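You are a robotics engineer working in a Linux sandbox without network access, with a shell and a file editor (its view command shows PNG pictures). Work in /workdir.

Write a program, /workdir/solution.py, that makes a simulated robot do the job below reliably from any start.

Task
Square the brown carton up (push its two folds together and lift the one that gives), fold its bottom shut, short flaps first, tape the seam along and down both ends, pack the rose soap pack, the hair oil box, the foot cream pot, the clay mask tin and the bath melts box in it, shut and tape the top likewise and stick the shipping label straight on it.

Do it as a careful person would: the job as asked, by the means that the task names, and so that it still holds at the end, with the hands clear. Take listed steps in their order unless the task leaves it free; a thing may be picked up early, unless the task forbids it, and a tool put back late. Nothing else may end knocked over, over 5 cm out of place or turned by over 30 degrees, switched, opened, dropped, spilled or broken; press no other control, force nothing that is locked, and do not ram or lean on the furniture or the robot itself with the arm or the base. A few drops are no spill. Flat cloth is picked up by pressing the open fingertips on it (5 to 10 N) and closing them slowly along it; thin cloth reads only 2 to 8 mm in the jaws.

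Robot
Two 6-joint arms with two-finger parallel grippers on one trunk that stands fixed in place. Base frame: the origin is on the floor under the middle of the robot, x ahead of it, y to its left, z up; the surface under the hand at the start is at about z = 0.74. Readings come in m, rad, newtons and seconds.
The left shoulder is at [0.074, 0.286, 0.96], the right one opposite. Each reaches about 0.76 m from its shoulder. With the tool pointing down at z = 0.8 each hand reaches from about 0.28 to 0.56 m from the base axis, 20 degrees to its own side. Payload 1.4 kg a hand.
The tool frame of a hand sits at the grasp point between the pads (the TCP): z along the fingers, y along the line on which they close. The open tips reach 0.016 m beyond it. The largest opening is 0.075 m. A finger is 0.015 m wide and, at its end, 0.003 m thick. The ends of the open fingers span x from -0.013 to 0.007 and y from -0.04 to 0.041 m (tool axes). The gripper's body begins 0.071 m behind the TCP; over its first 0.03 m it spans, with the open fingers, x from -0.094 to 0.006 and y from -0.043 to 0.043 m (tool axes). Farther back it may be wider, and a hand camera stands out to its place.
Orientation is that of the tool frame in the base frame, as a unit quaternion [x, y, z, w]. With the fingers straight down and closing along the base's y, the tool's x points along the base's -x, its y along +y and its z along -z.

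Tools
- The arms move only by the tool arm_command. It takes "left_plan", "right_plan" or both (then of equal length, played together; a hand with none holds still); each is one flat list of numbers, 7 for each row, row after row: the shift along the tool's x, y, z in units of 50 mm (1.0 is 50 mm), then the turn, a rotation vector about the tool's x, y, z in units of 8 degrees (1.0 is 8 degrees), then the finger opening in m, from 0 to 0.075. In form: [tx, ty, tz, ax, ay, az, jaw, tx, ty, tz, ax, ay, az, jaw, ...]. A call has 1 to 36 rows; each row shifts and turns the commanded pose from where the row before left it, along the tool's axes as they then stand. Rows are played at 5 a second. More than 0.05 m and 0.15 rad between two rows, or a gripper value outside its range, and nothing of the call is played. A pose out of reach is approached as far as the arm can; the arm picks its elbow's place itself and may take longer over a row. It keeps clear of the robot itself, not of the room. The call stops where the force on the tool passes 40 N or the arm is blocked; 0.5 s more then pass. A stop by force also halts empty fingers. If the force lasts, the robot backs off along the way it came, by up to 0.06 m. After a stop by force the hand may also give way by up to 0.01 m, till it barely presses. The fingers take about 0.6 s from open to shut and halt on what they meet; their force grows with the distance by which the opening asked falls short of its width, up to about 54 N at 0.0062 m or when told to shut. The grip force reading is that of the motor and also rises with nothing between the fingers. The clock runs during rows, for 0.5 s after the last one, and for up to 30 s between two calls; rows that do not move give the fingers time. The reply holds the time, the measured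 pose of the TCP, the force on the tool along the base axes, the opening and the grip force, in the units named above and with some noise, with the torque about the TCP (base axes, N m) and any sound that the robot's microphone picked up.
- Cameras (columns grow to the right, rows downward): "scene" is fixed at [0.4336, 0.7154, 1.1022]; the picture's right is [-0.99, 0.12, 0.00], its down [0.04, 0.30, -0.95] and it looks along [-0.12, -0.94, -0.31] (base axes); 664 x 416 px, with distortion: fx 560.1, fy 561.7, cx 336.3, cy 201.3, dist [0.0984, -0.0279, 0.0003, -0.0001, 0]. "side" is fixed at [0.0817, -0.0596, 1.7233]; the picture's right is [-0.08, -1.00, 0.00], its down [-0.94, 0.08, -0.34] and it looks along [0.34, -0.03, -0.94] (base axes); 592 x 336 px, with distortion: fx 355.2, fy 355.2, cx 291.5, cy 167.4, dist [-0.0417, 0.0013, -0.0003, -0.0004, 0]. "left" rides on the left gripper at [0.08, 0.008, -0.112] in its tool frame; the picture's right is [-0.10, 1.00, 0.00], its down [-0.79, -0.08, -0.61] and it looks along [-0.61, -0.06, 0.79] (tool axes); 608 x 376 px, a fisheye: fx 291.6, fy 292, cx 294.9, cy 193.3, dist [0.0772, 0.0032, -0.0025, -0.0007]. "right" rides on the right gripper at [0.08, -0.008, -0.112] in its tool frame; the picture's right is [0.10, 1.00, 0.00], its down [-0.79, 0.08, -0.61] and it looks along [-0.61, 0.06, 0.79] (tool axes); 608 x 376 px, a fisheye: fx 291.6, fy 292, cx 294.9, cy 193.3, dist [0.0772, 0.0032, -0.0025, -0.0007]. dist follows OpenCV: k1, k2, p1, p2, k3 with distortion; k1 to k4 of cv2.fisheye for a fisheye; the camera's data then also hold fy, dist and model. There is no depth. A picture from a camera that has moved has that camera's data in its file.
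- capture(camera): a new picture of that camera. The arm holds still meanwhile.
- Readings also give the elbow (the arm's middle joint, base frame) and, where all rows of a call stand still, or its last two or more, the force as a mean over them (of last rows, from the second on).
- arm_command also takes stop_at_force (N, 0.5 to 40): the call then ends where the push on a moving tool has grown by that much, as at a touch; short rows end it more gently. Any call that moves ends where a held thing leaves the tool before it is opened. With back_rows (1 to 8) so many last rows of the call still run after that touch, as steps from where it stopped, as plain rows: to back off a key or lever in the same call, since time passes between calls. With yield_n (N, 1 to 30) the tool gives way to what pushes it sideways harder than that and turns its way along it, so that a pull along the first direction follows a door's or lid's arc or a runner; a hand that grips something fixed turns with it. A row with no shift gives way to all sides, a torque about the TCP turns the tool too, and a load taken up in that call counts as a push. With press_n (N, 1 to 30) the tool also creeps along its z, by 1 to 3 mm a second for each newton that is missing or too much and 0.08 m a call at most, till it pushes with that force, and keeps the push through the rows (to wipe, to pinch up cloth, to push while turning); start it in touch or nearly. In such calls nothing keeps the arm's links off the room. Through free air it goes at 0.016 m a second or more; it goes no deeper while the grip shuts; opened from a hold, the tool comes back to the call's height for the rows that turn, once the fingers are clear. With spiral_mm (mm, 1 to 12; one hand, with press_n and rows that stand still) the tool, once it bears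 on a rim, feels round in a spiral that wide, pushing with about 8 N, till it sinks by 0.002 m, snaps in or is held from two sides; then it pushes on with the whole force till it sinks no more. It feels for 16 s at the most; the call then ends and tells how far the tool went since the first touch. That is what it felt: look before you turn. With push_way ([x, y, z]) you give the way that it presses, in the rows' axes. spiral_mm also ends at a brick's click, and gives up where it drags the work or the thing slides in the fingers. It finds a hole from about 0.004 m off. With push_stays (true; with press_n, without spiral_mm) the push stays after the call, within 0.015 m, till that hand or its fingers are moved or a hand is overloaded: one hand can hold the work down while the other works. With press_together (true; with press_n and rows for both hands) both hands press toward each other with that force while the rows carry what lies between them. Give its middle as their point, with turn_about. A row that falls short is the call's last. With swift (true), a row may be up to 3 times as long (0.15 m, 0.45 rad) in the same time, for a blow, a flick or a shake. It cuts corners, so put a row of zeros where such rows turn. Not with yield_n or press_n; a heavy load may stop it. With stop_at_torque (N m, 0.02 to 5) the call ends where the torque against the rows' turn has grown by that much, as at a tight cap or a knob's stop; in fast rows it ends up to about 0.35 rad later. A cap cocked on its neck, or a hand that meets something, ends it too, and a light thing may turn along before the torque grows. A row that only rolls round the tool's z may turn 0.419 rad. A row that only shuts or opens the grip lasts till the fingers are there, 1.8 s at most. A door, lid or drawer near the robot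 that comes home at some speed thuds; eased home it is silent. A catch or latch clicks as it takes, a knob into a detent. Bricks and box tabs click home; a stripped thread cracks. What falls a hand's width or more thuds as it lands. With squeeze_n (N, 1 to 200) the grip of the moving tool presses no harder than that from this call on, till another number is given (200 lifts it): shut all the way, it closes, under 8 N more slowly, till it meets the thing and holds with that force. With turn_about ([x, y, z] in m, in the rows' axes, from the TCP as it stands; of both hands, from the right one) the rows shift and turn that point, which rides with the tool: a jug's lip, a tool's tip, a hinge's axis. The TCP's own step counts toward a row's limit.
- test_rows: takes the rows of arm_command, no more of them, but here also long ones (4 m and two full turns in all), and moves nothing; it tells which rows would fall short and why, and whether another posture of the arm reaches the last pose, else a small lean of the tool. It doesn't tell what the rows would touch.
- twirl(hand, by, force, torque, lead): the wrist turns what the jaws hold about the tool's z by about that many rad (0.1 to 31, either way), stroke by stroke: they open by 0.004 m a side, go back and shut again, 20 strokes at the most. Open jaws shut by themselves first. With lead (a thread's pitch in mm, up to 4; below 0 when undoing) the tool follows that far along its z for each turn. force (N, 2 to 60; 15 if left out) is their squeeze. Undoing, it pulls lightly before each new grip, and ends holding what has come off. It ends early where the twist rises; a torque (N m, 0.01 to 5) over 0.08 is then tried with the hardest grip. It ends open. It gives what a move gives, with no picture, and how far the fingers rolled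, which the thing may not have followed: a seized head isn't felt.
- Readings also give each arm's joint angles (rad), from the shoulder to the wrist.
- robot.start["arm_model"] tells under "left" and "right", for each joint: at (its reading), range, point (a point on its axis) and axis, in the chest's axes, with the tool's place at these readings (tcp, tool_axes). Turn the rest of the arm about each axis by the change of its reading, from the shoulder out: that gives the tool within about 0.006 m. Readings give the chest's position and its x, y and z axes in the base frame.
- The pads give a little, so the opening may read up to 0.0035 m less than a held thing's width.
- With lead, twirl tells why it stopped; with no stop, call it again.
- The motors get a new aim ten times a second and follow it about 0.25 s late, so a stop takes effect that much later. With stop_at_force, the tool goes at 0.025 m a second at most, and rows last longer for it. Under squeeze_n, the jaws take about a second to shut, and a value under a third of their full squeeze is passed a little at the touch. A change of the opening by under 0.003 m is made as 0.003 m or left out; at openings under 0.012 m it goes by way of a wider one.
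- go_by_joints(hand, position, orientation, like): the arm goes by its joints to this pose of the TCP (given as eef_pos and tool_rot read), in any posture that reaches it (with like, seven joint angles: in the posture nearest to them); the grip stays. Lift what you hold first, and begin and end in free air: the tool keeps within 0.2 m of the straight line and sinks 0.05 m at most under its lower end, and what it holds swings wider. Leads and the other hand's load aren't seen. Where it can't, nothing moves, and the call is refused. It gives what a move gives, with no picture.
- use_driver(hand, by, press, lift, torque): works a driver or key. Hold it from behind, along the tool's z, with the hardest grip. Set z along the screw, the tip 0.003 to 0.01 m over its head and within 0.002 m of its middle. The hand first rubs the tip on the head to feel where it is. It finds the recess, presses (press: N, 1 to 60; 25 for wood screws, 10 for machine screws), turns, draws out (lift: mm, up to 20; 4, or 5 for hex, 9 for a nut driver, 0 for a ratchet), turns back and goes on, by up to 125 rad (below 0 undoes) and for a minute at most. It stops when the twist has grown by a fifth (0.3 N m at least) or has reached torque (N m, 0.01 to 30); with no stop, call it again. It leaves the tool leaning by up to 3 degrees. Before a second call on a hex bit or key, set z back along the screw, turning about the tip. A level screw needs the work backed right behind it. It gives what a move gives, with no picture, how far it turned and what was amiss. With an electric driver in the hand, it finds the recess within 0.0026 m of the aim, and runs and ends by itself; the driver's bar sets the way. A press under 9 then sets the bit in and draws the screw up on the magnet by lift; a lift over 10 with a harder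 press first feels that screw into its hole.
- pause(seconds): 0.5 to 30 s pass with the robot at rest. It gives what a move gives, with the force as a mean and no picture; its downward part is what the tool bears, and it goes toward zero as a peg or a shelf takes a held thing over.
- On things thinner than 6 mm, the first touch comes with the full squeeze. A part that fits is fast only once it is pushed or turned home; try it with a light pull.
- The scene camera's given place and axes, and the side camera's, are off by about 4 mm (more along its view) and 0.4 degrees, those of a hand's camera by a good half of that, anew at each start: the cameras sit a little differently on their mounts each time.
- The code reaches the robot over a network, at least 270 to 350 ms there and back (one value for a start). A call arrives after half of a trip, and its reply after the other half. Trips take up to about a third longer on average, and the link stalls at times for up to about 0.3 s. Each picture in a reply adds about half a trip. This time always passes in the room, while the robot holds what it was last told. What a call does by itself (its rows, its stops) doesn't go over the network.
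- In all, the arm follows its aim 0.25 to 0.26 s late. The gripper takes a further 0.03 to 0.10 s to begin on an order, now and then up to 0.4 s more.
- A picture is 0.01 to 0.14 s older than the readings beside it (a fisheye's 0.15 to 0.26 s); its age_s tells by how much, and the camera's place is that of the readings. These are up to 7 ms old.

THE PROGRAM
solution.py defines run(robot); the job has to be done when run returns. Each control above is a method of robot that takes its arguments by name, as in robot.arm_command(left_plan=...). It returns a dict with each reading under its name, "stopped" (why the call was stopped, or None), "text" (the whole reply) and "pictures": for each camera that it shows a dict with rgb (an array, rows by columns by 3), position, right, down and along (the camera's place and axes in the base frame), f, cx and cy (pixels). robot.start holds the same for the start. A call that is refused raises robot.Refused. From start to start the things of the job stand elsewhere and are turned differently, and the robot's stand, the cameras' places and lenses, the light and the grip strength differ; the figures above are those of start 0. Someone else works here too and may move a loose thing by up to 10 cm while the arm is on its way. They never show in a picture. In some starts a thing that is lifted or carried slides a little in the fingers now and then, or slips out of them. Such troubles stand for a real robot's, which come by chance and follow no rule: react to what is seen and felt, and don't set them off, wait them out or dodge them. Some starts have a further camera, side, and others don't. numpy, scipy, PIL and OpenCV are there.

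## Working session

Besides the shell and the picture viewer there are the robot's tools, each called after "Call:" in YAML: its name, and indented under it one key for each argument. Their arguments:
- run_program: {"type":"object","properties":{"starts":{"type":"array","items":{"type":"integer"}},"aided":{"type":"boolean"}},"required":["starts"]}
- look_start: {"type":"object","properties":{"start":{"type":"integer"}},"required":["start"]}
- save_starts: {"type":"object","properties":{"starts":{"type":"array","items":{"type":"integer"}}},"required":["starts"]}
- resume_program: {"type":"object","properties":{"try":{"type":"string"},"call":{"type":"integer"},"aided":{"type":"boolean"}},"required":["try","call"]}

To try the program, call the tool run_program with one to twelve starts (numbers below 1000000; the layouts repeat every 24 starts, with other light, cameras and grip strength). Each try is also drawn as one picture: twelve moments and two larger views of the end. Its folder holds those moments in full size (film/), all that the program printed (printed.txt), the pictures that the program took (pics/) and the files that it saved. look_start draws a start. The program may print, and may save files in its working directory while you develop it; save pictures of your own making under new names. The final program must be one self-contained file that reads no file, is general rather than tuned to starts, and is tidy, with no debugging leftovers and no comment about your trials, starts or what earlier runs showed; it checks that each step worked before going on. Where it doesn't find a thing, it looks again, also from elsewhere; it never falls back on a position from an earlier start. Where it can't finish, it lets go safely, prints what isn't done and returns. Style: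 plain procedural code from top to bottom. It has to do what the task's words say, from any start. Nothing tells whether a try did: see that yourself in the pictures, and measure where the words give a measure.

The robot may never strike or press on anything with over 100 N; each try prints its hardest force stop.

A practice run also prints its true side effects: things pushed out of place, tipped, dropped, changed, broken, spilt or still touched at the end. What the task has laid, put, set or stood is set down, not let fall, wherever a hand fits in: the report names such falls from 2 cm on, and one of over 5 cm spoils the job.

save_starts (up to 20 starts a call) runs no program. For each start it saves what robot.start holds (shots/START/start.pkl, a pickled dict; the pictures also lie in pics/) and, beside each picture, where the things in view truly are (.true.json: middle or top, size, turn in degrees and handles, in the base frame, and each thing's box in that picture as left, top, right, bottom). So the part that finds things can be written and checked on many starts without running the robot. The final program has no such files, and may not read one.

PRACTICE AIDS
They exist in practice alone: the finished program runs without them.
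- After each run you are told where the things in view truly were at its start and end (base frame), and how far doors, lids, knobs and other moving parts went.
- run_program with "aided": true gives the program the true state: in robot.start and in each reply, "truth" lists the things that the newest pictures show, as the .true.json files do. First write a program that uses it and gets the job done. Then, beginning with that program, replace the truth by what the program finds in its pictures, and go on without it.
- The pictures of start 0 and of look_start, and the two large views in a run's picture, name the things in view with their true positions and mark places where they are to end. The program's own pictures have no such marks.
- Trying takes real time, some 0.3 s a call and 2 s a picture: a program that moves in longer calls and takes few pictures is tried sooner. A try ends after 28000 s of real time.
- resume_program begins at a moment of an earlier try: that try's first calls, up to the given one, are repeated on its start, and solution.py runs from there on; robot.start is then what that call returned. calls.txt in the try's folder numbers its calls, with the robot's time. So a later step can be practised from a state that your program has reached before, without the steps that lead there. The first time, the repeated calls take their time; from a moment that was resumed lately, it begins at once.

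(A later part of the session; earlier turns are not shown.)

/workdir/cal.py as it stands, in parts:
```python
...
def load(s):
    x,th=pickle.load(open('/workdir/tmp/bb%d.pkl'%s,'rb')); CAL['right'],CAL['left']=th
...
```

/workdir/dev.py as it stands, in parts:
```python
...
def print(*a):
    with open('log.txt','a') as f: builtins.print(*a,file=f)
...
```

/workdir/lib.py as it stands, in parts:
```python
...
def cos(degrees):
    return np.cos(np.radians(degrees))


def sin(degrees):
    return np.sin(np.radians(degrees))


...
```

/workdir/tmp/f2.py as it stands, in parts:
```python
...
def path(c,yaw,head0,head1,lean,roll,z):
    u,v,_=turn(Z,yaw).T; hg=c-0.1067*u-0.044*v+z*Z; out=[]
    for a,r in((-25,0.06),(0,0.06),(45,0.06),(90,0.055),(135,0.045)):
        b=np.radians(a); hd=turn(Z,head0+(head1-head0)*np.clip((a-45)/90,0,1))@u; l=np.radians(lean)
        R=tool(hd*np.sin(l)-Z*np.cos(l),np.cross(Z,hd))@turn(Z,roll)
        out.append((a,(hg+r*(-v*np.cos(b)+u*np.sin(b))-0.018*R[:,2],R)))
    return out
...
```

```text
truly, at the start (base frame, m): brown carton middle [0.464, -0.145, 0.742], turned -70.0 degrees; rose soap pack middle [0.452, 0.07, 0.754], turned -65.0 degrees; brown carton inside top [0.424, -0.159, 0.818], turned -70.0 degrees; hair oil box middle [0.439, 0.172, 0.757], turned 12.0 degrees; foot cream pot middle [0.335, 0.149, 0.759], turned -119.0 degrees; clay mask tin middle [0.413, 0.253, 0.754], turned -99.0 degrees; bath melts box middle [0.601, 0.049, 0.758], turned 72.0 degrees; shipping label middle [0.571, 0.207, 0.815], turned -88.0 degrees; purple face cloth middle [0.402, 0.434, 0.768], its own corners [[0.425, 0.547, 0.743], [0.461, 0.43, 0.745], [0.368, 0.32, 0.743], [0.466, 0.452, 0.786]], 21% lying open; brown carton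 left bottom flap middle [0.376, -0.145, 0.748], turned to 0.0 degrees (shut 90.0, open 0.0); brown carton front bottom flap middle [0.383, -0.174, 0.742], turned to 0.0 degrees (shut 90.0, open 0.0); brown carton left wall middle [0.454, -0.117, 0.748], turned to 2.0 degrees (shut 90.0, open 0.0); brown carton left top flap middle [0.531, -0.089, 0.748], turned to 0.0 degrees (shut 90.0, open 0.0); brown carton back bottom flap middle [0.434, -0.315, 0.751], turned to 0.0 degrees (shut 90.0, open 0.0); brown carton front top flap middle [0.545, -0.116, 0.742], turned to 0.0 degrees (shut 90.0, open 0.0); brown carton back wall middle [0.515, -0.286, 0.751], turned to 178.0 degrees (shut 90.0, open 0.0)
truly, at the end (base frame, m): brown carton middle [0.488, -0.162, 0.79], turned -65.0 degrees; shipping label middle [0.387, -0.219, 0.84], turned -156.0 degrees; purple face cloth middle [0.402, 0.434, 0.768], its own corners [[0.425, 0.547, 0.743], [0.461, 0.43, 0.745], [0.368, 0.32, 0.743], [0.466, 0.452, 0.786]], 21% lying open; brown carton back top flap middle [0.385, -0.214, 0.838], turned to 90.3 degrees (shut 90.0, open 0.0); brown carton right top flap middle [0.447, -0.259, 0.834], turned to 90.0 degrees (shut 90.0, open 0.0); brown carton back wall middle [0.351, -0.23, 0.79], turned to 91.6 degrees (shut 90.0, open 0.0); brown carton right wall middle [0.464, -0.293, 0.79], turned to 88.4 degrees (shut 90.0, open 0.0); brown carton front top flap middle [0.454, -0.178, 0.838], turned to 90.2 degrees (shut 90.0, open 0.0); brown carton left top flap middle [0.392, -0.133, 0.834], turned to 90.0 degrees (shut 90.0, open 0.0); brown carton back bottom flap middle [0.385, -0.214, 0.742], turned to 90.0 degrees (shut 90.0, open 0.0); teal tape gun middle [0.493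, -0.476, 0.769], turned 0.0 degrees; sponge middle [0.38, -0.75, 0.856]; brown carton left wall middle [0.375, -0.099, 0.79], turned to 88.4 degrees (shut 90.0, open 0.0); soap dispenser pump middle [0.25, -0.84, 0.998], slid to -0.0 (shut 0.0, open 0.013); soap dish middle [0.05, -0.75, 0.852], turned 180.0 degrees; brown carton left bottom flap middle [0.392, -0.133, 0.745], turned to 89.7 degrees (shut 90.0, open 0.0)
truly, parts that move: brown carton left bottom flap turns from 90 (shut) to 0 (open) degrees: 0 at the start, -0.9 to 130.3 on the way, 89.7 at the end; brown carton front bottom flap turns from 90 (shut) to 0 (open) degrees: 0 at the start, -2.9 to 90.3 on the way, 90 at the end; brown carton left wall turns from 90 (shut) to 0 (open) degrees: 2 at the start, 2 to 104 on the way, 88.4 at the end; brown carton left top flap turns from 90 (shut) to 0 (open) degrees: 0 at the start, -64.1 to 123.9 on the way, 90 at the end; brown carton back bottom flap turns from 90 (shut) to 0 (open) degrees: 0 at the start, -15.4 to 90.3 on the way, 90 at the end; brown carton front top flap turns from 90 (shut) to 0 (open) degrees: 0 at the start, -30.2 to 90.3 on the way, 90.2 at the end; brown carton back wall turns from 90 (shut) to 0 (open) degrees: 178 at the start, 47.5 to 178 on the way, 91.6 at the end; brown carton right bottom flap turns from 90 (shut) to 0 (open) degrees: -0 at the start, -0 to 126.8 on the way, 89.7 at the end
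The carton is packed, sealed and labelled.

start 141: the program ran to its end; ended at 1562 s after 852 calls; force stops 0; side effects: none; picture: runs/116_start141/film.png
truly, at the start (base frame, m): brown carton middle [0.425, -0.055, 0.742], turned -90.0 degrees; rose soap pack middle [0.282, 0.244, 0.754], turned -91.0 degrees; brown carton inside top [0.383, -0.055, 0.818], turned -90.0 degrees; hair oil box middle [0.371, 0.323, 0.757], turned -178.0 degrees; foot cream pot middle [0.379, 0.224, 0.759], turned 116.0 degrees; clay mask tin middle [0.375, 0.123, 0.754], turned 92.0 degrees; bath melts box middle [0.611, 0.04, 0.758], turned -162.0 degrees; shipping label middle [0.54, 0.215, 0.815], turned -90.0 degrees; purple face cloth middle [0.352, 0.485, 0.768], its own corners [[0.375, 0.597, 0.743], [0.41, 0.48, 0.745], [0.318, 0.37, 0.743], [0.416, 0.502, 0.786]], 21% lying open; brown carton left bottom flap middle [0.343, -0.025, 0.748], turned to 0.0 degrees (shut 90.0, open 0.0); brown carton front bottom flap middle [0.339, -0.055, 0.742], turned to 0.0 degrees (shut 90.0, open 0.0); brown carton back bottom flap middle [0.339, -0.205, 0.751], turned to 0.0 degrees (shut 90.0, open 0.0); brown carton left wall middle [0.425, -0.025, 0.748], turned to 2.0 degrees (shut 90.0, open 0.0); brown carton right bottom flap middle [0.343, -0.235, 0.744], turned to -0.0 degrees (shut 90.0, open 0.0); brown carton back wall middle [0.425, -0.205, 0.751], turned to 178.0 degrees (shut 90.0, open 0.0); brown carton right wall middle [0.425, -0.235, 0.744], turned to 2.0 degrees (shut 90.0, open 0.0)
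truly, at the end (base frame, m): brown carton middle [0.482, -0.156, 0.79], turned -60.0 degrees; shipping label middle [0.386, -0.215, 0.84], turned -151.0 degrees; purple face cloth middle [0.352, 0.485, 0.768], its own corners [[0.375, 0.597, 0.743], [0.41, 0.48, 0.745], [0.318, 0.37, 0.743], [0.416, 0.502, 0.786]], 21% lying open; brown carton back top flap middle [0.383, -0.216, 0.838], turned to 90.3 degrees (shut 90.0, open 0.0); brown carton back wall middle [0.349, -0.235, 0.79], turned to 90.9 degrees (shut 90.0, open 0.0); brown carton right top flap middle [0.449, -0.255, 0.834], turned to 90.0 degrees (shut 90.0, open 0.0); sponge middle [0.33, -0.7, 0.856]; teal tape gun middle [0.458, -0.425, 0.769], turned 7.0 degrees; brown carton right wall middle [0.469, -0.288, 0.79], turned to 89.1 degrees (shut 90.0, open 0.0); brown carton front top flap middle [0.449, -0.175, 0.838], turned to 90.2 degrees (shut 90.0, open 0.0); brown carton left top flap middle [0.382, -0.136, 0.834], turned to 90.0 degrees (shut 90.0, open 0.0); soap dispenser pump middle [0.2, -0.79, 0.998], slid to -0.0 (shut 0.0, open 0.013); brown carton back bottom flap middle [0.383, -0.216, 0.742], turned to 90.0 degrees (shut 90.0, open 0.0); soap dispenser middle [0.19, -0.79, 0.908], turned -180.0 degrees; soap dish middle [0.0, -0.7, 0.852], turned -180.0 degrees; brown carton left wall middle [0.362, -0.103, 0.79], turned to 89.1 degrees (shut 90.0, open 0.0)
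truly, parts that move: brown carton left bottom flap turns from 90 (shut) to 0 (open) degrees: 0 at the start, -0.2 to 129.1 on the way, 89.7 at the end; brown carton front bottom flap turns from 90 (shut) to 0 (open) degrees: 0 at the start, -2 to 90.3 on the way, 90 at the end; brown carton back bottom flap turns from 90 (shut) to 0 (open) degrees: 0 at the start, -25.5 to 90.3 on the way, 90 at the end; brown carton left wall turns from 90 (shut) to 0 (open) degrees: 2 at the start, 2 to 98.9 on the way, 89.1 at the end; brown carton right bottom flap turns from 90 (shut) to 0 (open) degrees: -0 at the start, -0.9 to 125.7 on the way, 89.7 at the end; brown carton back wall turns from 90 (shut) to 0 (open) degrees: 178 at the start, 45 to 178 on the way, 90.9 at the end; brown carton right wall turns from 90 (shut) to 0 (open) degrees: 2 at the start, 2 to 135 on the way, 89.1 at the end; soap dispenser pump slides from 0 (shut) to 13 (open) mm: -0 at the start, -0 to -0 on the way, -0 at the end
The carton is packed, sealed and labelled.

start 142: the program ran to its end; ended at 1866 s after 995 calls; force stops 0; side effects: none; picture: runs/116_start142/film.png
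truly, at the start (base frame, m): brown carton middle [0.433, -0.277, 0.742], turned -79.0 degrees; rose soap pack middle [0.391, 0.014, 0.754], turned 91.0 degrees; brown carton inside top [0.392, -0.285, 0.818], turned -79.0 degrees; hair oil box middle [0.48, 0.063, 0.757], turned 90.0 degrees; foot cream pot middle [0.339, -0.07, 0.759], turned -80.0 degrees; clay mask tin middle [0.514, -0.079, 0.754], turned -90.0 degrees; bath melts box middle [0.6, -0.117, 0.758], turned -136.0 degrees; shipping label middle [0.547, 0.026, 0.815], turned -90.0 degrees; brown carton left bottom flap middle [0.347, -0.262, 0.748], turned to 0.0 degrees (shut 90.0, open 0.0); brown carton front bottom flap middle [0.349, -0.293, 0.742], turned to 0.0 degrees (shut 90.0, open 0.0); brown carton left wall middle [0.428, -0.247, 0.748], turned to 2.0 degrees (shut 90.0, open 0.0); purple face cloth middle [0.402, 0.284, 0.768], its own corners [[0.425, 0.397, 0.743], [0.461, 0.28, 0.745], [0.368, 0.17, 0.743], [0.466, 0.302, 0.786]], 21% lying open; brown carton left top flap middle [0.509, -0.232, 0.748], turned to 0.0 degrees (shut 90.0, open 0.0); brown carton back bottom flap middle [0.376, -0.44, 0.751], turned to 0.0 degrees (shut 90.0, open 0.0); brown carton front top flap middle [0.518, -0.261, 0.742], turned to 0.0 degrees (shut 90.0, open 0.0); brown carton back wall middle [0.461, -0.424, 0.751], turned to 178.0 degrees (shut 90.0, open 0.0)
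truly, at the end (base frame, m): brown carton middle [0.476, -0.204, 0.79], turned -59.0 degrees; shipping label middle [0.38, -0.262, 0.84], turned -150.0 degrees; brown carton back top flap middle [0.378, -0.266, 0.838], turned to 90.3 degrees (shut 90.0, open 0.0); brown carton back wall middle [0.345, -0.286, 0.79], turned to 91.1 degrees (shut 90.0, open 0.0); brown carton right top flap middle [0.445, -0.304, 0.834], turned to 90.0 degrees (shut 90.0, open 0.0); brown carton left top flap middle [0.376, -0.186, 0.834], turned to 90.0 degrees (shut 90.0, open 0.0); purple face cloth middle [0.402, 0.284, 0.768], its own corners [[0.425, 0.397, 0.743], [0.461, 0.28, 0.745], [0.368, 0.17, 0.743], [0.466, 0.302, 0.786]], 21% lying open; brown carton right wall middle [0.465, -0.337, 0.79], turned to 88.9 degrees (shut 90.0, open 0.0); brown carton front top flap middle [0.443, -0.224, 0.838], turned to 90.3 degrees (shut 90.0, open 0.0); brown carton back bottom flap middle [0.378, -0.266, 0.742], turned to 90.0 degrees (shut 90.0, open 0.0); brown carton left wall middle [0.355, -0.153, 0.79], turned to 88.9 degrees (shut 90.0, open 0.0); brown carton left bottom flap middle [0.376, -0.186, 0.745], turned to 89.7 degrees (shut 90.0, open 0.0); teal tape gun middle [0.531, -0.614, 0.769], turned 19.0 degrees
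truly, parts that move: brown carton left bottom flap turns from 90 (shut) to 0 (open) degrees: 0 at the start, -0.1 to 126 on the way, 89.7 at the end; brown carton front bottom flap turns from 90 (shut) to 0 (open) degrees: 0 at the start, -2.5 to 90.3 on the way, 90 at the end; brown carton left wall turns from 90 (shut) to 0 (open) degrees: 2 at the start, 2 to 104.2 on the way, 88.9 at the end; brown carton left top flap turns from 90 (shut) to 0 (open) degrees: 0 at the start, -78.9 to 129 on the way, 90 at the end; brown carton back bottom flap turns from 90 (shut) to 0 (open) degrees: 0 at the start, -17.3 to 90.3 on the way, 90 at the end; brown carton front top flap turns from 90 (shut) to 0 (open) degrees: 0 at the start, -35.1 to 90.3 on the way, 90.3 at the end; brown carton back wall turns from 90 (shut) to 0 (open) degrees: 178 at the start, 48.4 to 178 on the way, 91.1 at the end; brown carton right bottom flap turns from 90 (shut) to 0 (open) degrees: -0 at the start, -0.2 to 122.5 on the way, 89.7 at the end
Trouble: the clay mask tin has been moved to a tight place.
Trouble: a thing has slipped from the fingers.
The carton is packed, sealed and labelled.

start 143: the program ran to its end; ended at 1688 s after 914 calls; force stops 0; side effects: none; picture: runs/116_start143/film.png
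truly, at the start (base frame, m): brown carton middle [0.521, -0.244, 0.742], turned -106.0 degrees; rose soap pack middle [0.392, 0.014, 0.754], turned 162.0 degrees; brown carton inside top [0.48, -0.232, 0.818], turned -106.0 degrees; hair oil box middle [0.516, 0.074, 0.757], turned -126.0 degrees; foot cream pot middle [0.369, -0.108, 0.759], turned -56.0 degrees; clay mask tin middle [0.513, -0.049, 0.754], turned 157.0 degrees; bath melts box middle [0.65, -0.112, 0.758], turned -78.0 degrees; shipping label middle [0.621, 0.032, 0.815], turned -81.0 degrees; purple face cloth middle [0.402, 0.284, 0.768], its own corners [[0.425, 0.397, 0.743], [0.461, 0.28, 0.745], [0.368, 0.17, 0.743], [0.466, 0.302, 0.786]], 21% lying open; brown carton front bottom flap middle [0.438, -0.22, 0.742], turned to 0.0 degrees (shut 90.0, open 0.0); brown carton left bottom flap middle [0.45, -0.192, 0.748], turned to 0.0 degrees (shut 90.0, open 0.0); brown carton back bottom flap middle [0.396, -0.364, 0.751], turned to 0.0 degrees (shut 90.0, open 0.0); brown carton right bottom flap middle [0.391, -0.394, 0.744], turned to -0.0 degrees (shut 90.0, open 0.0); brown carton left wall middle [0.529, -0.215, 0.748], turned to 2.0 degrees (shut 90.0, open 0.0); brown carton back wall middle [0.479, -0.388, 0.751], turned to 178.0 degrees (shut 90.0, open 0.0); brown carton right wall middle [0.471, -0.417, 0.744], turned to 2.0 degrees (shut 90.0, open 0.0)
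truly, at the end (base frame, m): brown carton middle [0.549, -0.203, 0.79], turned -60.0 degrees; shipping label middle [0.449, -0.259, 0.84], turned -150.0 degrees; brown carton back top flap middle [0.45, -0.262, 0.838], turned to 90.3 degrees (shut 90.0, open 0.0); brown carton back wall middle [0.417, -0.281, 0.79], turned to 90.3 degrees (shut 90.0, open 0.0); purple face cloth middle [0.402, 0.284, 0.768], its own corners [[0.425, 0.397, 0.743], [0.461, 0.28, 0.745], [0.368, 0.17, 0.743], [0.466, 0.302, 0.786]], 21% lying open; brown carton right top flap middle [0.518, -0.301, 0.834], turned to 90.0 degrees (shut 90.0, open 0.0); brown carton left top flap middle [0.449, -0.182, 0.834], turned to 90.0 degrees (shut 90.0, open 0.0); brown carton front top flap middle [0.516, -0.222, 0.838], turned to 90.3 degrees (shut 90.0, open 0.0); brown carton right wall middle [0.537, -0.334, 0.79], turned to 89.7 degrees (shut 90.0, open 0.0); brown carton back bottom flap middle [0.45, -0.262, 0.742], turned to 90.0 degrees (shut 90.0, open 0.0); brown carton left wall middle [0.429, -0.15, 0.79], turned to 89.7 degrees (shut 90.0, open 0.0); brown carton left bottom flap middle [0.449, -0.182, 0.745], turned to 89.7 degrees (shut 90.0, open 0.0); teal tape gun middle [0.542, -0.604, 0.769], turned 15.0 degrees
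truly, parts that move: brown carton front bottom flap turns from 90 (shut) to 0 (open) degrees: 0 at the start, -2 to 90.3 on the way, 90 at the end; brown carton left bottom flap turns from 90 (shut) to 0 (open) degrees: 0 at the start, 0 to 126.2 on the way, 89.7 at the end; brown carton back bottom flap turns from 90 (shut) to 0 (open) degrees: 0 at the start, -14 to 90.3 on the way, 90 at the end; brown carton right bottom flap turns from 90 (shut) to 0 (open) degrees: -0 at the start, -0.9 to 130.5 on the way, 89.7 at the end; brown carton left wall turns from 90 (shut) to 0 (open) degrees: 2 at the start, 2 to 108.5 on the way, 89.7 at the end; brown carton back wall turns from 90 (shut) to 0 (open) degrees: 178 at the start, 45.3 to 178 on the way, 90.3 at the end; brown carton right wall turns from 90 (shut) to 0 (open) degrees: 2 at the start, 2 to 134.7 on the way, 89.7 at the end; brown carton right top flap turns from 90 (shut) to 0 (open) degrees: -0 at the start, -62.8 to 121.4 on the way, 90 at the end
The carton is packed, sealed and labelled.
```

```bash
cd /workdir; ls runs/116_start132 runs/116_start132/film; ls runs/116_start132/pics | wc -l; ls runs/116_start132/pics | tail -30; tail -5 runs/116_start132/calls.txt | cut -c1-200
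```

```text
runs/116_start132:
calls.txt
film
film.png
pics
printed.txt
solution.py

runs/116_start132/film:
00_0s.png
01_117s.png
02_426s.png
03_612s.png
04_761s.png
05_1042s.png
06_1139s.png
07_1276s.png
08_1323s.png
09_1477s.png
10_1581s.png
11_1606s.png
484
867_left.json
867_left.png
891_scene.json
891_scene.png
892_side.json
892_side.png
893_left.json
893_left.png
894_right.json
894_right.png
895_right.json
895_right.png
896_scene.json
896_scene.png
897_side.json
897_side.png
898_right.json
898_right.png
900_scene.json
900_scene.png
901_side.json
901_side.png
902_right.json
902_right.png
911_scene.json
911_scene.png
912_side.json
912_side.png
913_right.json
913_right.png
878 1595.2 s capture
879 1595.7 s capture
880 1596.2 s capture
881 1602.8 s arm_command
882 1605.8 s arm_command
```

View /workdir/runs/116_start132/film.png

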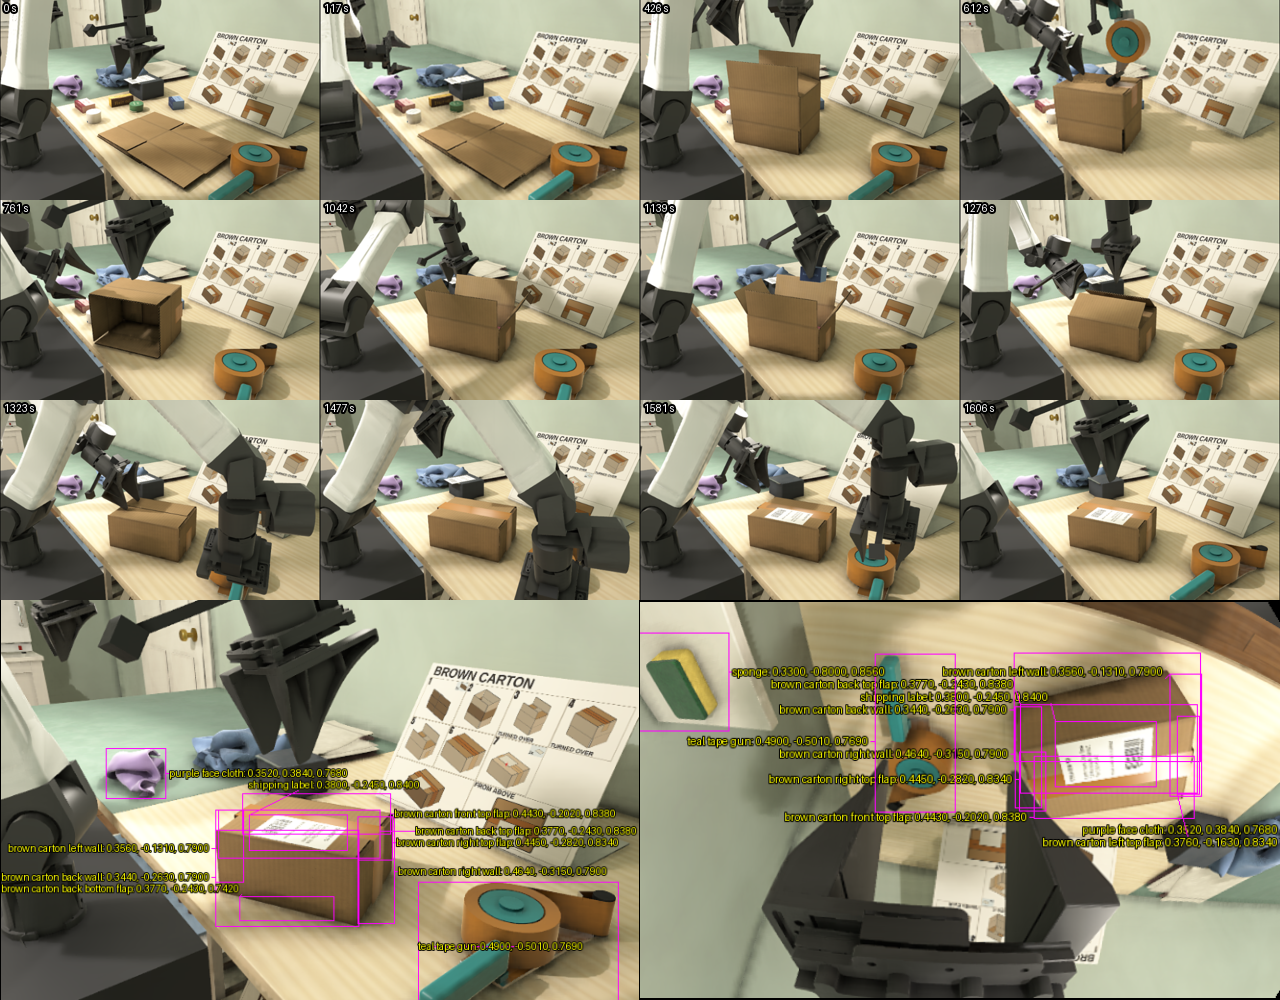

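```bash
cd /workdir; python3 - <<'E'
import glob
from PIL import Image, ImageDraw
ims=[]
for s in range(132,144):
    f=sorted(glob.glob(f'runs/116_start{s}/film/*.png'))[-1]
    im=Image.open(f).convert('RGB'); print(s,im.size)
    w,h=im.size
    im=im.crop((int(w*.15),int(h*.25),int(w*.85),int(h*.95))).resize((520,325),Image.LANCZOS)
    ImageDraw.Draw(im).text((4,4),str(s),fill=(255,255,0)); ims.append(im)
sheet=Image.new('RGB',(520*3,325*4))
for k,im in enumerate(ims): sheet.paste(im,(520*(k%3),325*(k//3)))
sheet.save('tmp/end12.png')
E
```

```text
132 (640, 400)
133 (640, 400)
134 (640, 400)
135 (640, 400)
136 (640, 400)
137 (640, 400)
138 (640, 400)
139 (640, 400)
140 (640, 400)
141 (640, 400)
142 (640, 400)
143 (640, 400)
```

View /workdir/tmp/end12.png

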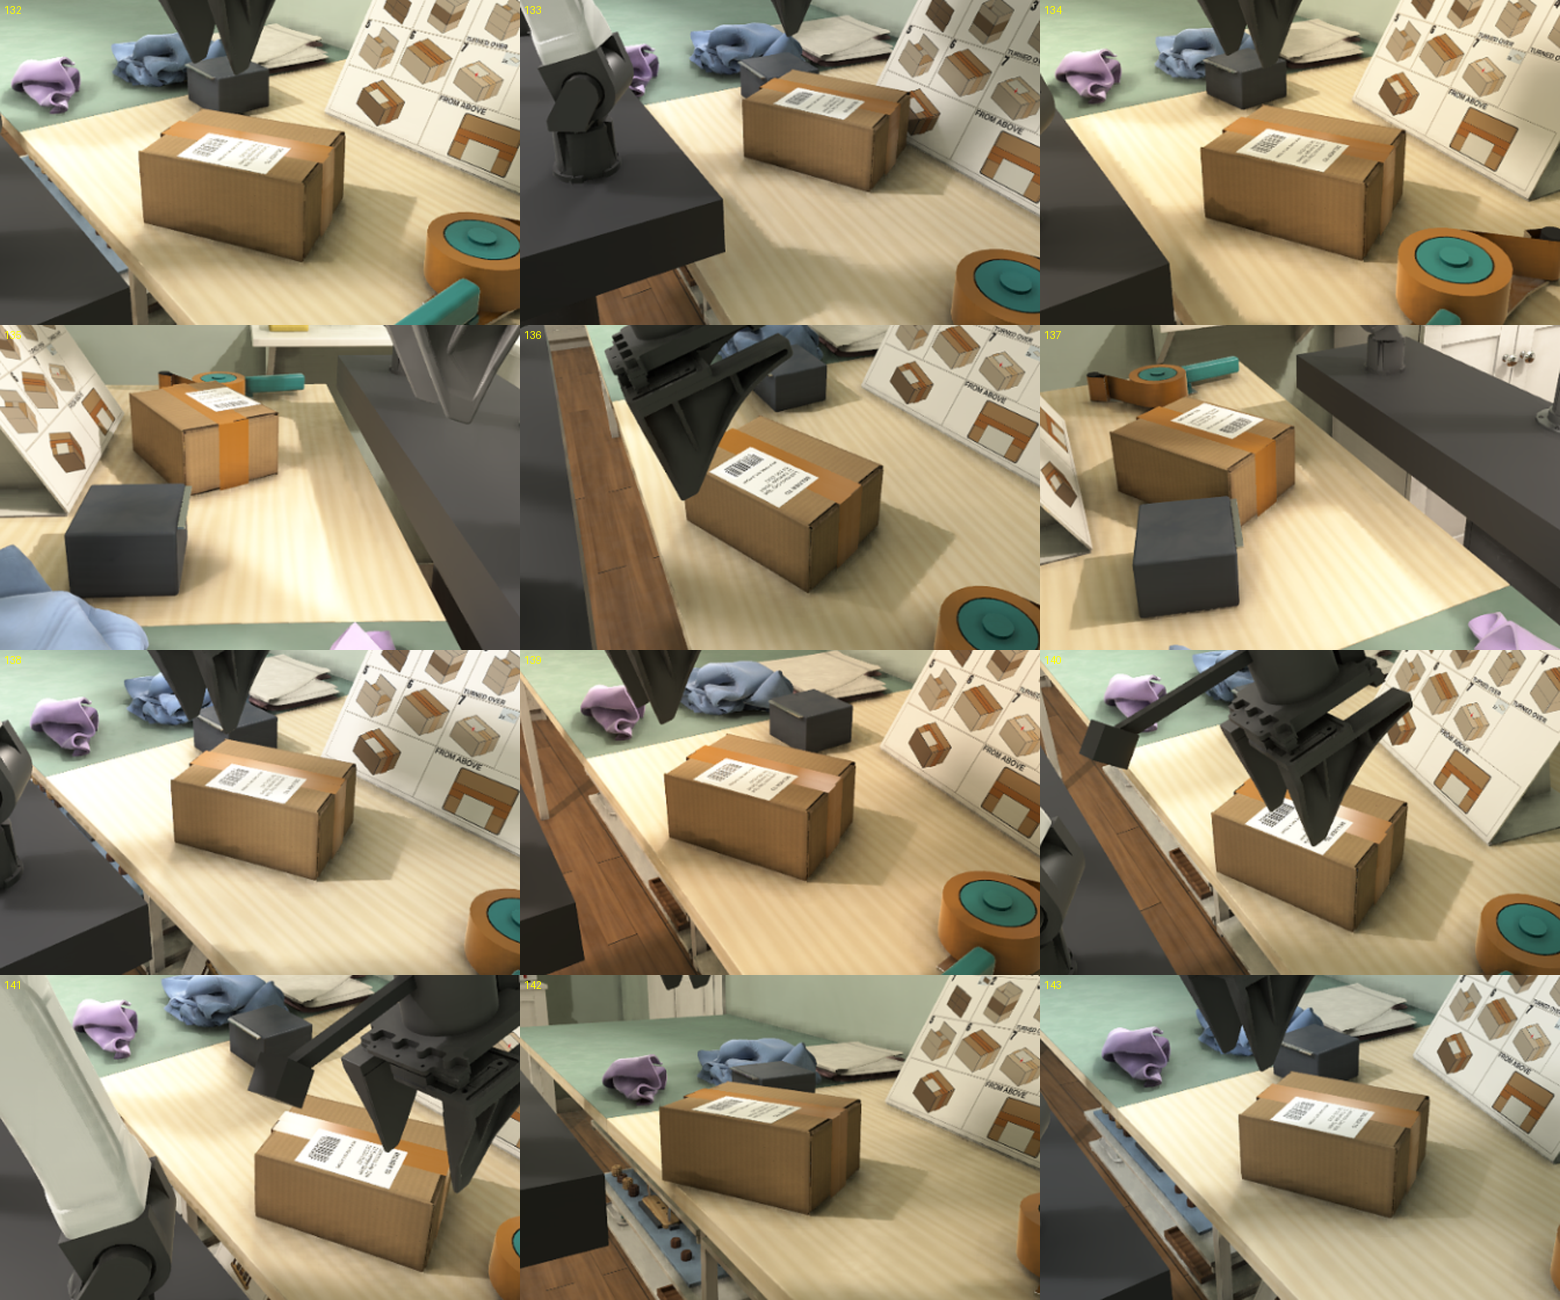

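```bash
cd /workdir; cat src/p9z_job.py | head -120; for s in 132 135; do ls runs/116_start$s/pics | grep png | tr '\n' ' ' | sed 's/.png//g' | cut -c1200-; echo; done
```

```text
# ---------------------------------------------------------------------- the job

def note_loss():
    """What was held lies under the hand now."""
    name, hand, hold = S["load"]
    T = pose(hand) @ inverse(hold)
    remember(name, np.r_[T[:2, 3], heading(T)])
    S["load"], S["lost"] = None, name


def let_go(hand):
    carry(hand)
    if hand not in free_hands() or width(hand) > S["jaw"][hand] + 0.0012:
        grip(hand, min(OPEN, width(hand) + 0.01))
        with contextlib.suppress(Failed):
            slide(hand, -0.06 * S["aim"][hand][:3, 2])


def clear_hands():
    """Put back what is held, let go of everything and draw both hands back."""
    if holds_gun():
        with contextlib.suppress(Failed):
            let_go("left")
            park("left")
        put_gun_down(S["places"]["gun"])
    elif S["load"]:
        lay_good(*S["load"], S["places"][S["load"][0]])
    for hand in HANDS:
        let_go(hand)
    for hand in HANDS:
        park(hand)


def look_carton_over():
    """See what form the carton has now. After a mishap in standing it up, it may stand or lie."""
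    try:
        if S["taped"]:
            see_shut()
        elif S["shape"] is standing:
            shears = [(3, range(60, 112, 6))] * (not S["lower"][0])
            see_carton(scan=shears + [(k, range(-45, 92, 8)) for k in range(4, 8)])
        elif S["shape"] is lying:
            see_carton(scan=[(3, range(2, 112, 5))])
    except Failed:
        if "other form" in S:
            form, S["other form"] = S["other form"], (S["shape"], *S["places"]["carton"])
            expect(*form)
        raise
    S.pop("other form", None)


def attempt(step, *what):
    """Do a step, and after a mishap clear the hands, look and do it again. Tells whether it is done."""
    mishaps = 0
    while mishaps < 6:
        try:
            if step is not clear_hands:
                if mishaps:
                    clear_hands()
                    look_carton_over()
                bring_back()
            step(*what)
            return True
        except (Failed, S["robot"].Refused) as trouble:
            print("Trouble: %s." % trouble)
            #D log("TROUBLE [%d]" % D["n"], trouble); tru()
            mishaps += 0.3 if isinstance(trouble, Slipped) else 1
            if isinstance(trouble, Slipped):
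                note_loss()
    return False


JOB = [("find the things", survey),
       ("bring the goods within reach", gather_goods),
       ("square the carton up", square_up),
       ("fold the short bottom flaps", fold_first_short_flaps),
       ("fold the long bottom flaps", fold_long_flaps),
       ("tape the bottom", tape_seam),
       ("turn the carton over", tip_over),
       ("open its top", open_for_packing),
       *[("pack the " + name, pack_good, name) for name in GOODS],
       ("fold the short top flaps", fold_short_flaps),
       ("fold the long top flaps", fold_long_flaps),
       ("tape the top", tape_seam),
       ("stick the label on", stick_label),
       ("put the tape gun back", put_gun_back),
       ("draw the hands back", clear_hands)]


def run(robot):
    #D robot = Proxy(robot)
    begin(robot)
    for k, (_, step, *what) in enumerate(JOB):
        if not attempt(step, *what):
            attempt(clear_hands)
            print("Not done: %s." % ", ".join(words for words, *_ in JOB[k:]))
            return
        #D mark("%d" % k, JOB[k][0])
    print("The carton is packed, sealed and labelled.")


1_left 452_right 457_scene 458_side 459_left 460_right 467_scene 468_side 469_left 470_right 473_scene 474_side 475_right 483_scene 484_side 485_right 501_scene 502_side 503_left 523_scene 524_side 525_right 534_scene 535_side 536_right 551_scene 552_side 553_right 555_left 558_right 567_scene 568_side 569_right 585_scene 586_side 587_right 596_scene 597_side 598_right 611_scene 612_side 613_right 632_scene 633_side 634_right 641_scene 642_side 643_right 662_scene 663_side 664_left 665_right 671_scene 672_side 673_left 674_right 676_scene 677_side 678_left 701_scene 702_side 703_left 705_scene 706_side 707_left 723_scene 724_side 725_left 726_right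 732_scene 733_side 734_right 736_scene 737_side 738_right 740_scene 741_side 742_right 751_scene 752_side 753_right 762_scene 763_side 764_left 765_right 830_scene 831_side 832_left 833_right 845_scene 846_side 847_left 848_scene 849_side 850_left 853_scene 854_side 855_left 863_left 865_scene 866_side 867_left 891_scene 892_side 893_left 894_right 895_right 896_scene 897_side 898_right 900_scene 901_side 902_right 911_scene 912_side 913_right 

de 332_left 357_scene 358_side 359_left 361_scene 362_side 363_left 378_scene 379_side 380_left 381_right 387_scene 388_side 389_right 391_scene 392_side 393_right 395_scene 396_side 397_right 407_scene 408_side 409_right 418_scene 419_side 420_left 421_right 486_scene 487_side 488_left 489_right 501_scene 502_side 503_left 504_scene 505_side 506_left 511_scene 512_side 513_left 514_right 523_scene 524_side 525_left 526_right 529_scene 530_side 531_left 544_scene 545_side 546_left 559_scene 560_side 561_left 562_right 567_scene 568_side 569_left 570_right 577_scene 578_side 579_left 580_right 583_scene 584_side 585_left 591_scene 592_side 593_left 595_scene 596_side 597_left 603_scene 604_side 605_left 607_scene 608_side 609_left 615_scene 616_side 617_left 619_scene 620_side 621_left 627_scene 628_side 629_left 632_scene 633_side 634_right 643_scene 644_side 645_right 662_scene 663_side 664_right 672_scene 673_side 674_right 686_scene 687_side 688_left 708_scene 709_side 710_right 712_left 715_right 726_scene 727_side 728_right 743_scene 744_side 745_right 753_scene 754_side 755_right 768_scene 769_side 770_right 780_scene 781_side 782_right 798_scene 799_side 800_left 801_right 807_scene 808_side 809_left 810_right 812_scene 813_side 814_left 838_scene 839_side 840_left 842_scene 843_side 844_left 859_scene 860_side 861_left 862_right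 868_scene 869_side 870_right 872_scene 873_side 874_right 876_scene 877_side 878_right 889_scene 890_side 891_right 900_scene 901_side 902_left 903_right 967_scene 968_side 969_left 970_right 982_scene 983_side 984_left 985_scene 986_side 987_left 990_scene 991_side 992_left 999_left 
```

```bash
cd /workdir; cat > tmp/ends.py <<'E'
import glob,os,sys
from PIL import Image, ImageDraw
run=sys.argv[1]; starts=range(int(sys.argv[2]),int(sys.argv[3])+1)
rows=[]
for s in starts:
    fs=sorted((int(os.path.basename(f).split('_')[0]),os.path.basename(f).split('_')[1][:-4],f) for f in glob.glob(f'runs/{run}_start{s}/pics/*.png'))
    gaps=[k for k in range(1,len(fs)) if fs[k][0]-fs[k-1][0]>48]
    print(s,[fs[k][0] for k in gaps])
    row=[]
    for k in (gaps[0],gaps[-1]):
        n=fs[k][0]
        row.append(next(f for f in fs[k:] if f[1]=='left'))
    rows.append((s,row))
W,H=390,241
sheet=Image.new('RGB',(W*4,H*((len(rows)+1)//2)))
for i,(s,row) in enumerate(rows):
    for j,(n,c,f) in enumerate(row):
        im=Image.open(f).convert('RGB').resize((W,H),Image.LANCZOS); ImageDraw.Draw(im).text((3,3),f'{s} {n}',fill=(255,255,0))
        sheet.paste(im,(W*(2*(i%2)+j),H*(i//2)))
sheet.save('tmp/a.png')
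E
python3 tmp/ends.py 116 132 143
```

```text
132 [377, 830]
133 [408, 864]
134 [374, 819]
135 [486, 967]
136 [402, 952]
137 [406, 856]
138 [421, 887]
139 [415, 880]
140 [392, 872]
141 [373, 805]
142 [478, 947]
143 [390, 862]
```

View /workdir/tmp/a.png

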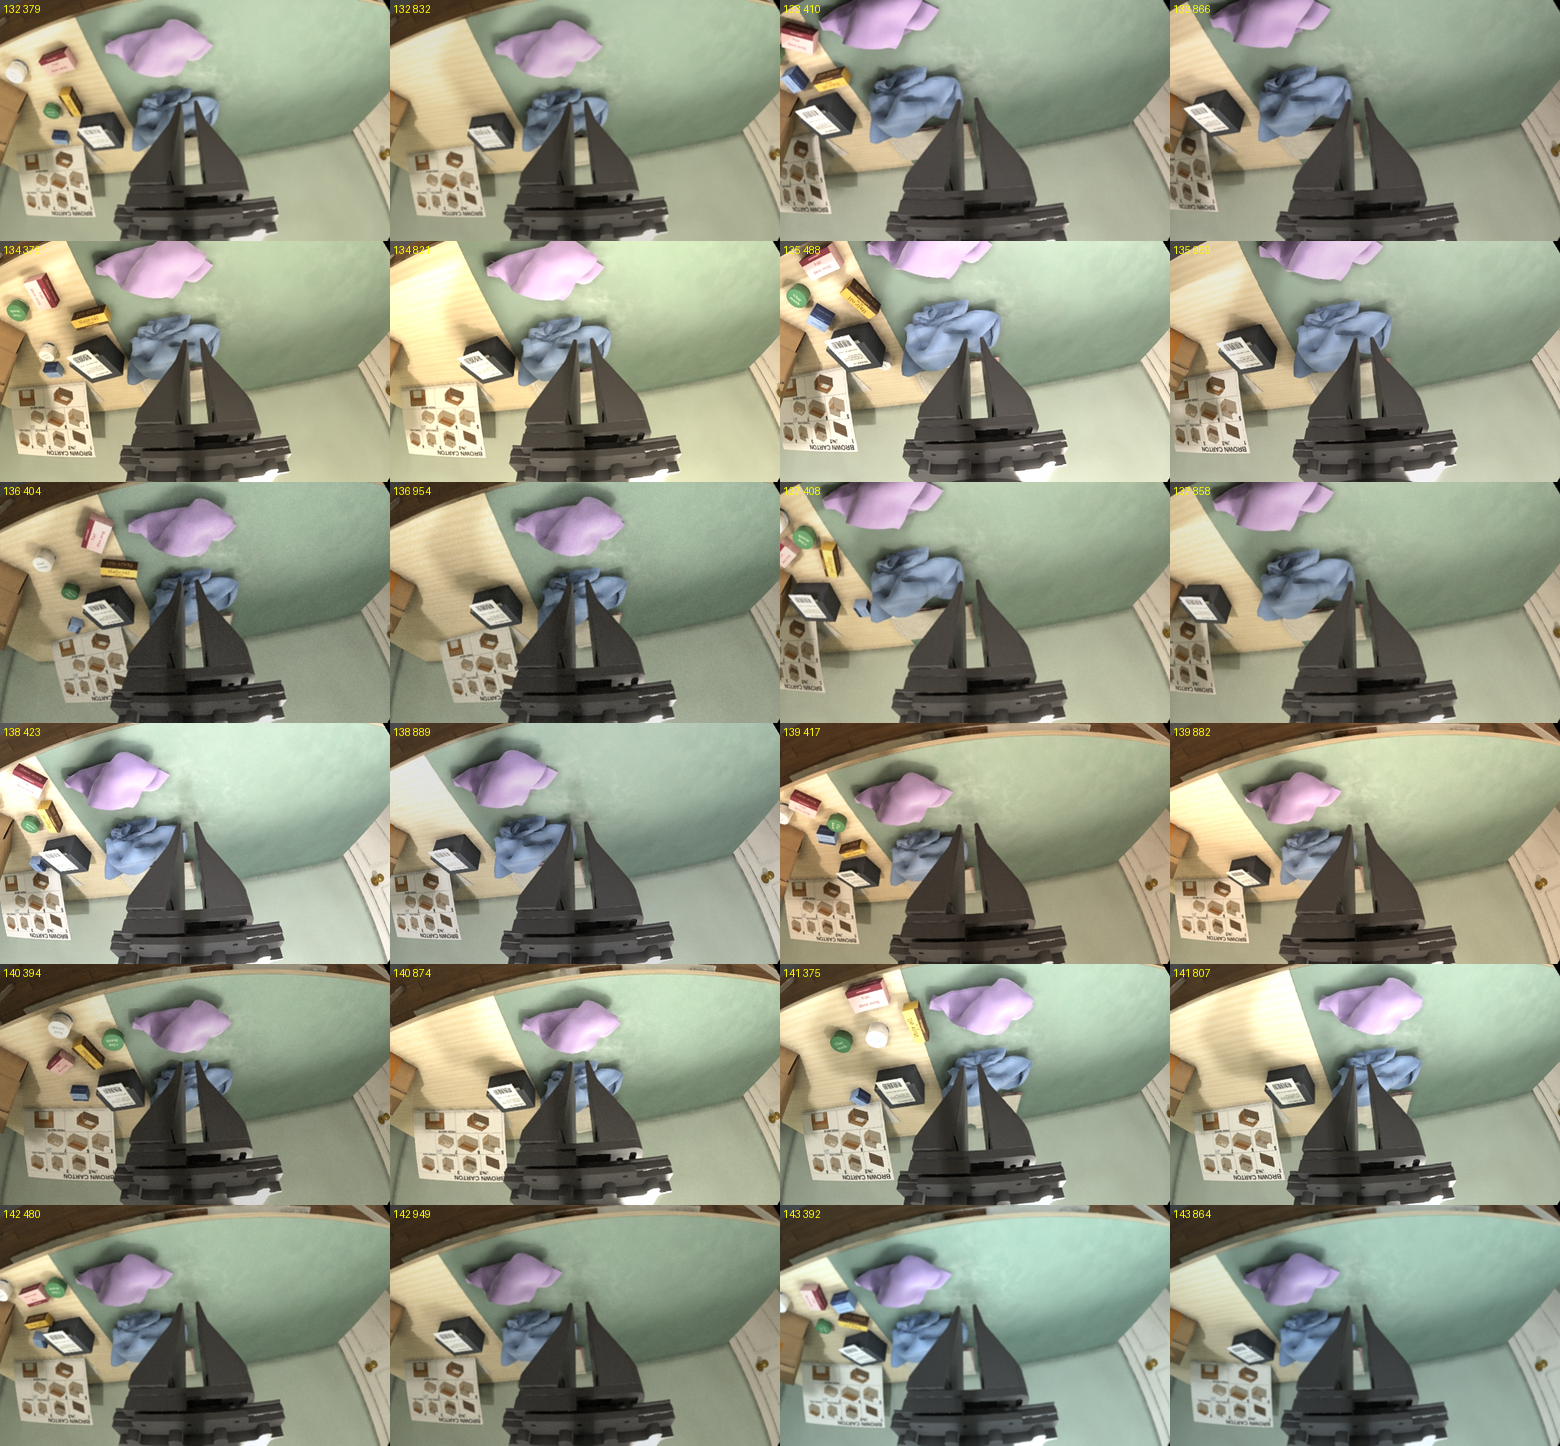

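```bash
cd /workdir; cat > tmp/ends2.py <<'E'
import glob,os,sys,json,re
import numpy as np, cv2
from PIL import Image, ImageDraw
run=sys.argv[1]; ends=eval(sys.argv[2])
def proj(cam,P):
    d=P-np.array(cam['position']); q=np.c_[d@np.array(cam['right']),d@np.array(cam['down']),d@np.array(cam['along'])]
    K=np.array([[cam['f'],0,cam['cx']],[0,cam.get('fy',cam['f']),cam['cy']],[0,0,1]])
    if 'fish' in str(cam.get('model')): uv=cv2.fisheye.projectPoints(q[None],np.zeros(3),np.zeros(3),K,np.array(cam['dist'][:4],float))[0][0]
    else: uv=cv2.projectPoints(q,np.zeros(3),np.zeros(3),K,np.array(cam.get('dist',[0]*5),float))[0][:,0]
    return uv,q[:,2]
tiles=[]
for s,(x,y,yaw) in ends.items():
    fs=sorted((int(os.path.basename(f).split('_')[0]),os.path.basename(f).split('_')[1][:-4],f) for f in glob.glob(f'runs/{run}_start{s}/pics/*.png'))
    gaps=[k for k in range(1,len(fs)) if fs[k][0]-fs[k-1][0]>48]
    u=np.array([np.cos(np.radians(yaw)),np.sin(np.radians(yaw)),0]); v=np.array([-u[1],u[0],0])
    c=np.array([x,y,0.79])-0.0768*v
    for sign in (-1,1):
        best=[]
        for n,name,f in fs[gaps[-1]:]:
            j=f[:-4]+'.json'
            if not os.path.exists(j): j=f'runs/{run}_start{s}/pics/'+sorted(g for g in os.listdir(f'runs/{run}_start{s}/pics') if g.endswith(name+'.json'))[0]
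            cam=json.load(open(j)); im=Image.open(f)
            m=c+sign*0.108*u
            P=np.array([m+a*0.085*v+b*np.array([0,0,0.06]) for a,b in ((-1,1),(1,1),(1,-1),(-1,-1))])
            uv,z=proj(cam,P); uc,_=proj(cam,np.array([m+[0,0,.045],m-[0,0,.045]]))
            if (np.array(cam['position'])-m)@u*sign<0 or z.min()<0 or (uc<0).any() or (uc>im.size).any(): continue
            best.append((abs(cv2.contourArea(uv.astype(np.float32))),n,name,f,cam,m))
        best.sort(key=lambda b:-b[0]); got=[]
        for b in best:
            if all(b[2]!=g[2] or abs(b[1]-g[1])>25 for g in got): got.append(b)
        for k in range(2):
            t=Image.new('RGB',(190,150))
            if k<len(got):
                _,n,name,f,cam,m=got[k]
                A,B=np.meshgrid(np.linspace(-.095,.095,190),np.linspace(.075,-.075,150))
                uv,_=proj(cam,m+A.reshape(-1,1)*v*sign+B.reshape(-1,1)*np.array([0,0,1.]))
                uv=uv.reshape(150,190,2).astype(np.float32)
                t=Image.fromarray(cv2.remap(np.array(Image.open(f).convert('RGB')),uv[...,0],uv[...,1],cv2.INTER_CUBIC))
                ImageDraw.Draw(t).text((2,2),f'{s} {"LR"[sign>0]} {n} {name}',fill=(255,255,0))
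            tiles.append(t)
sheet=Image.new('RGB',(190*8,150*((len(tiles)+7)//8)))
for k,t in enumerate(tiles): sheet.paste(t,(190*(k%8),150*(k//8)))
sheet.save('tmp/a.png')
E
cat runs/116_start132/pics/867_left.json | head -c 600; echo
python3 tmp/ends2.py 116 "{132:(.476,-.183,-60),133:(.497,-.172,-59),134:(.472,-.221,-59),135:(.477,-.151,-62),136:(.481,-.155,-62),137:(.467,-.209,-59),138:(.506,-.215,-62),139:(.516,-.21,-59),140:(.488,-.162,-65),141:(.482,-.156,-60),142:(.476,-.204,-59),143:(.549,-.203,-60)}"
```

```text
{"position": [0.4014, -0.094, 1.0342], "right": [0.2308, -0.5191, 0.8229], "down": [-0.9541, 0.0455, 0.2962], "along": [-0.1913, -0.8535, -0.4848], "f": 291.6, "cx": 294.9, "cy": 193.3, "fy": 292.0, "dist": [0.0772, 0.0032, -0.0025, -0.0007], "model": "fisheye", "age_s": 0.177}
```

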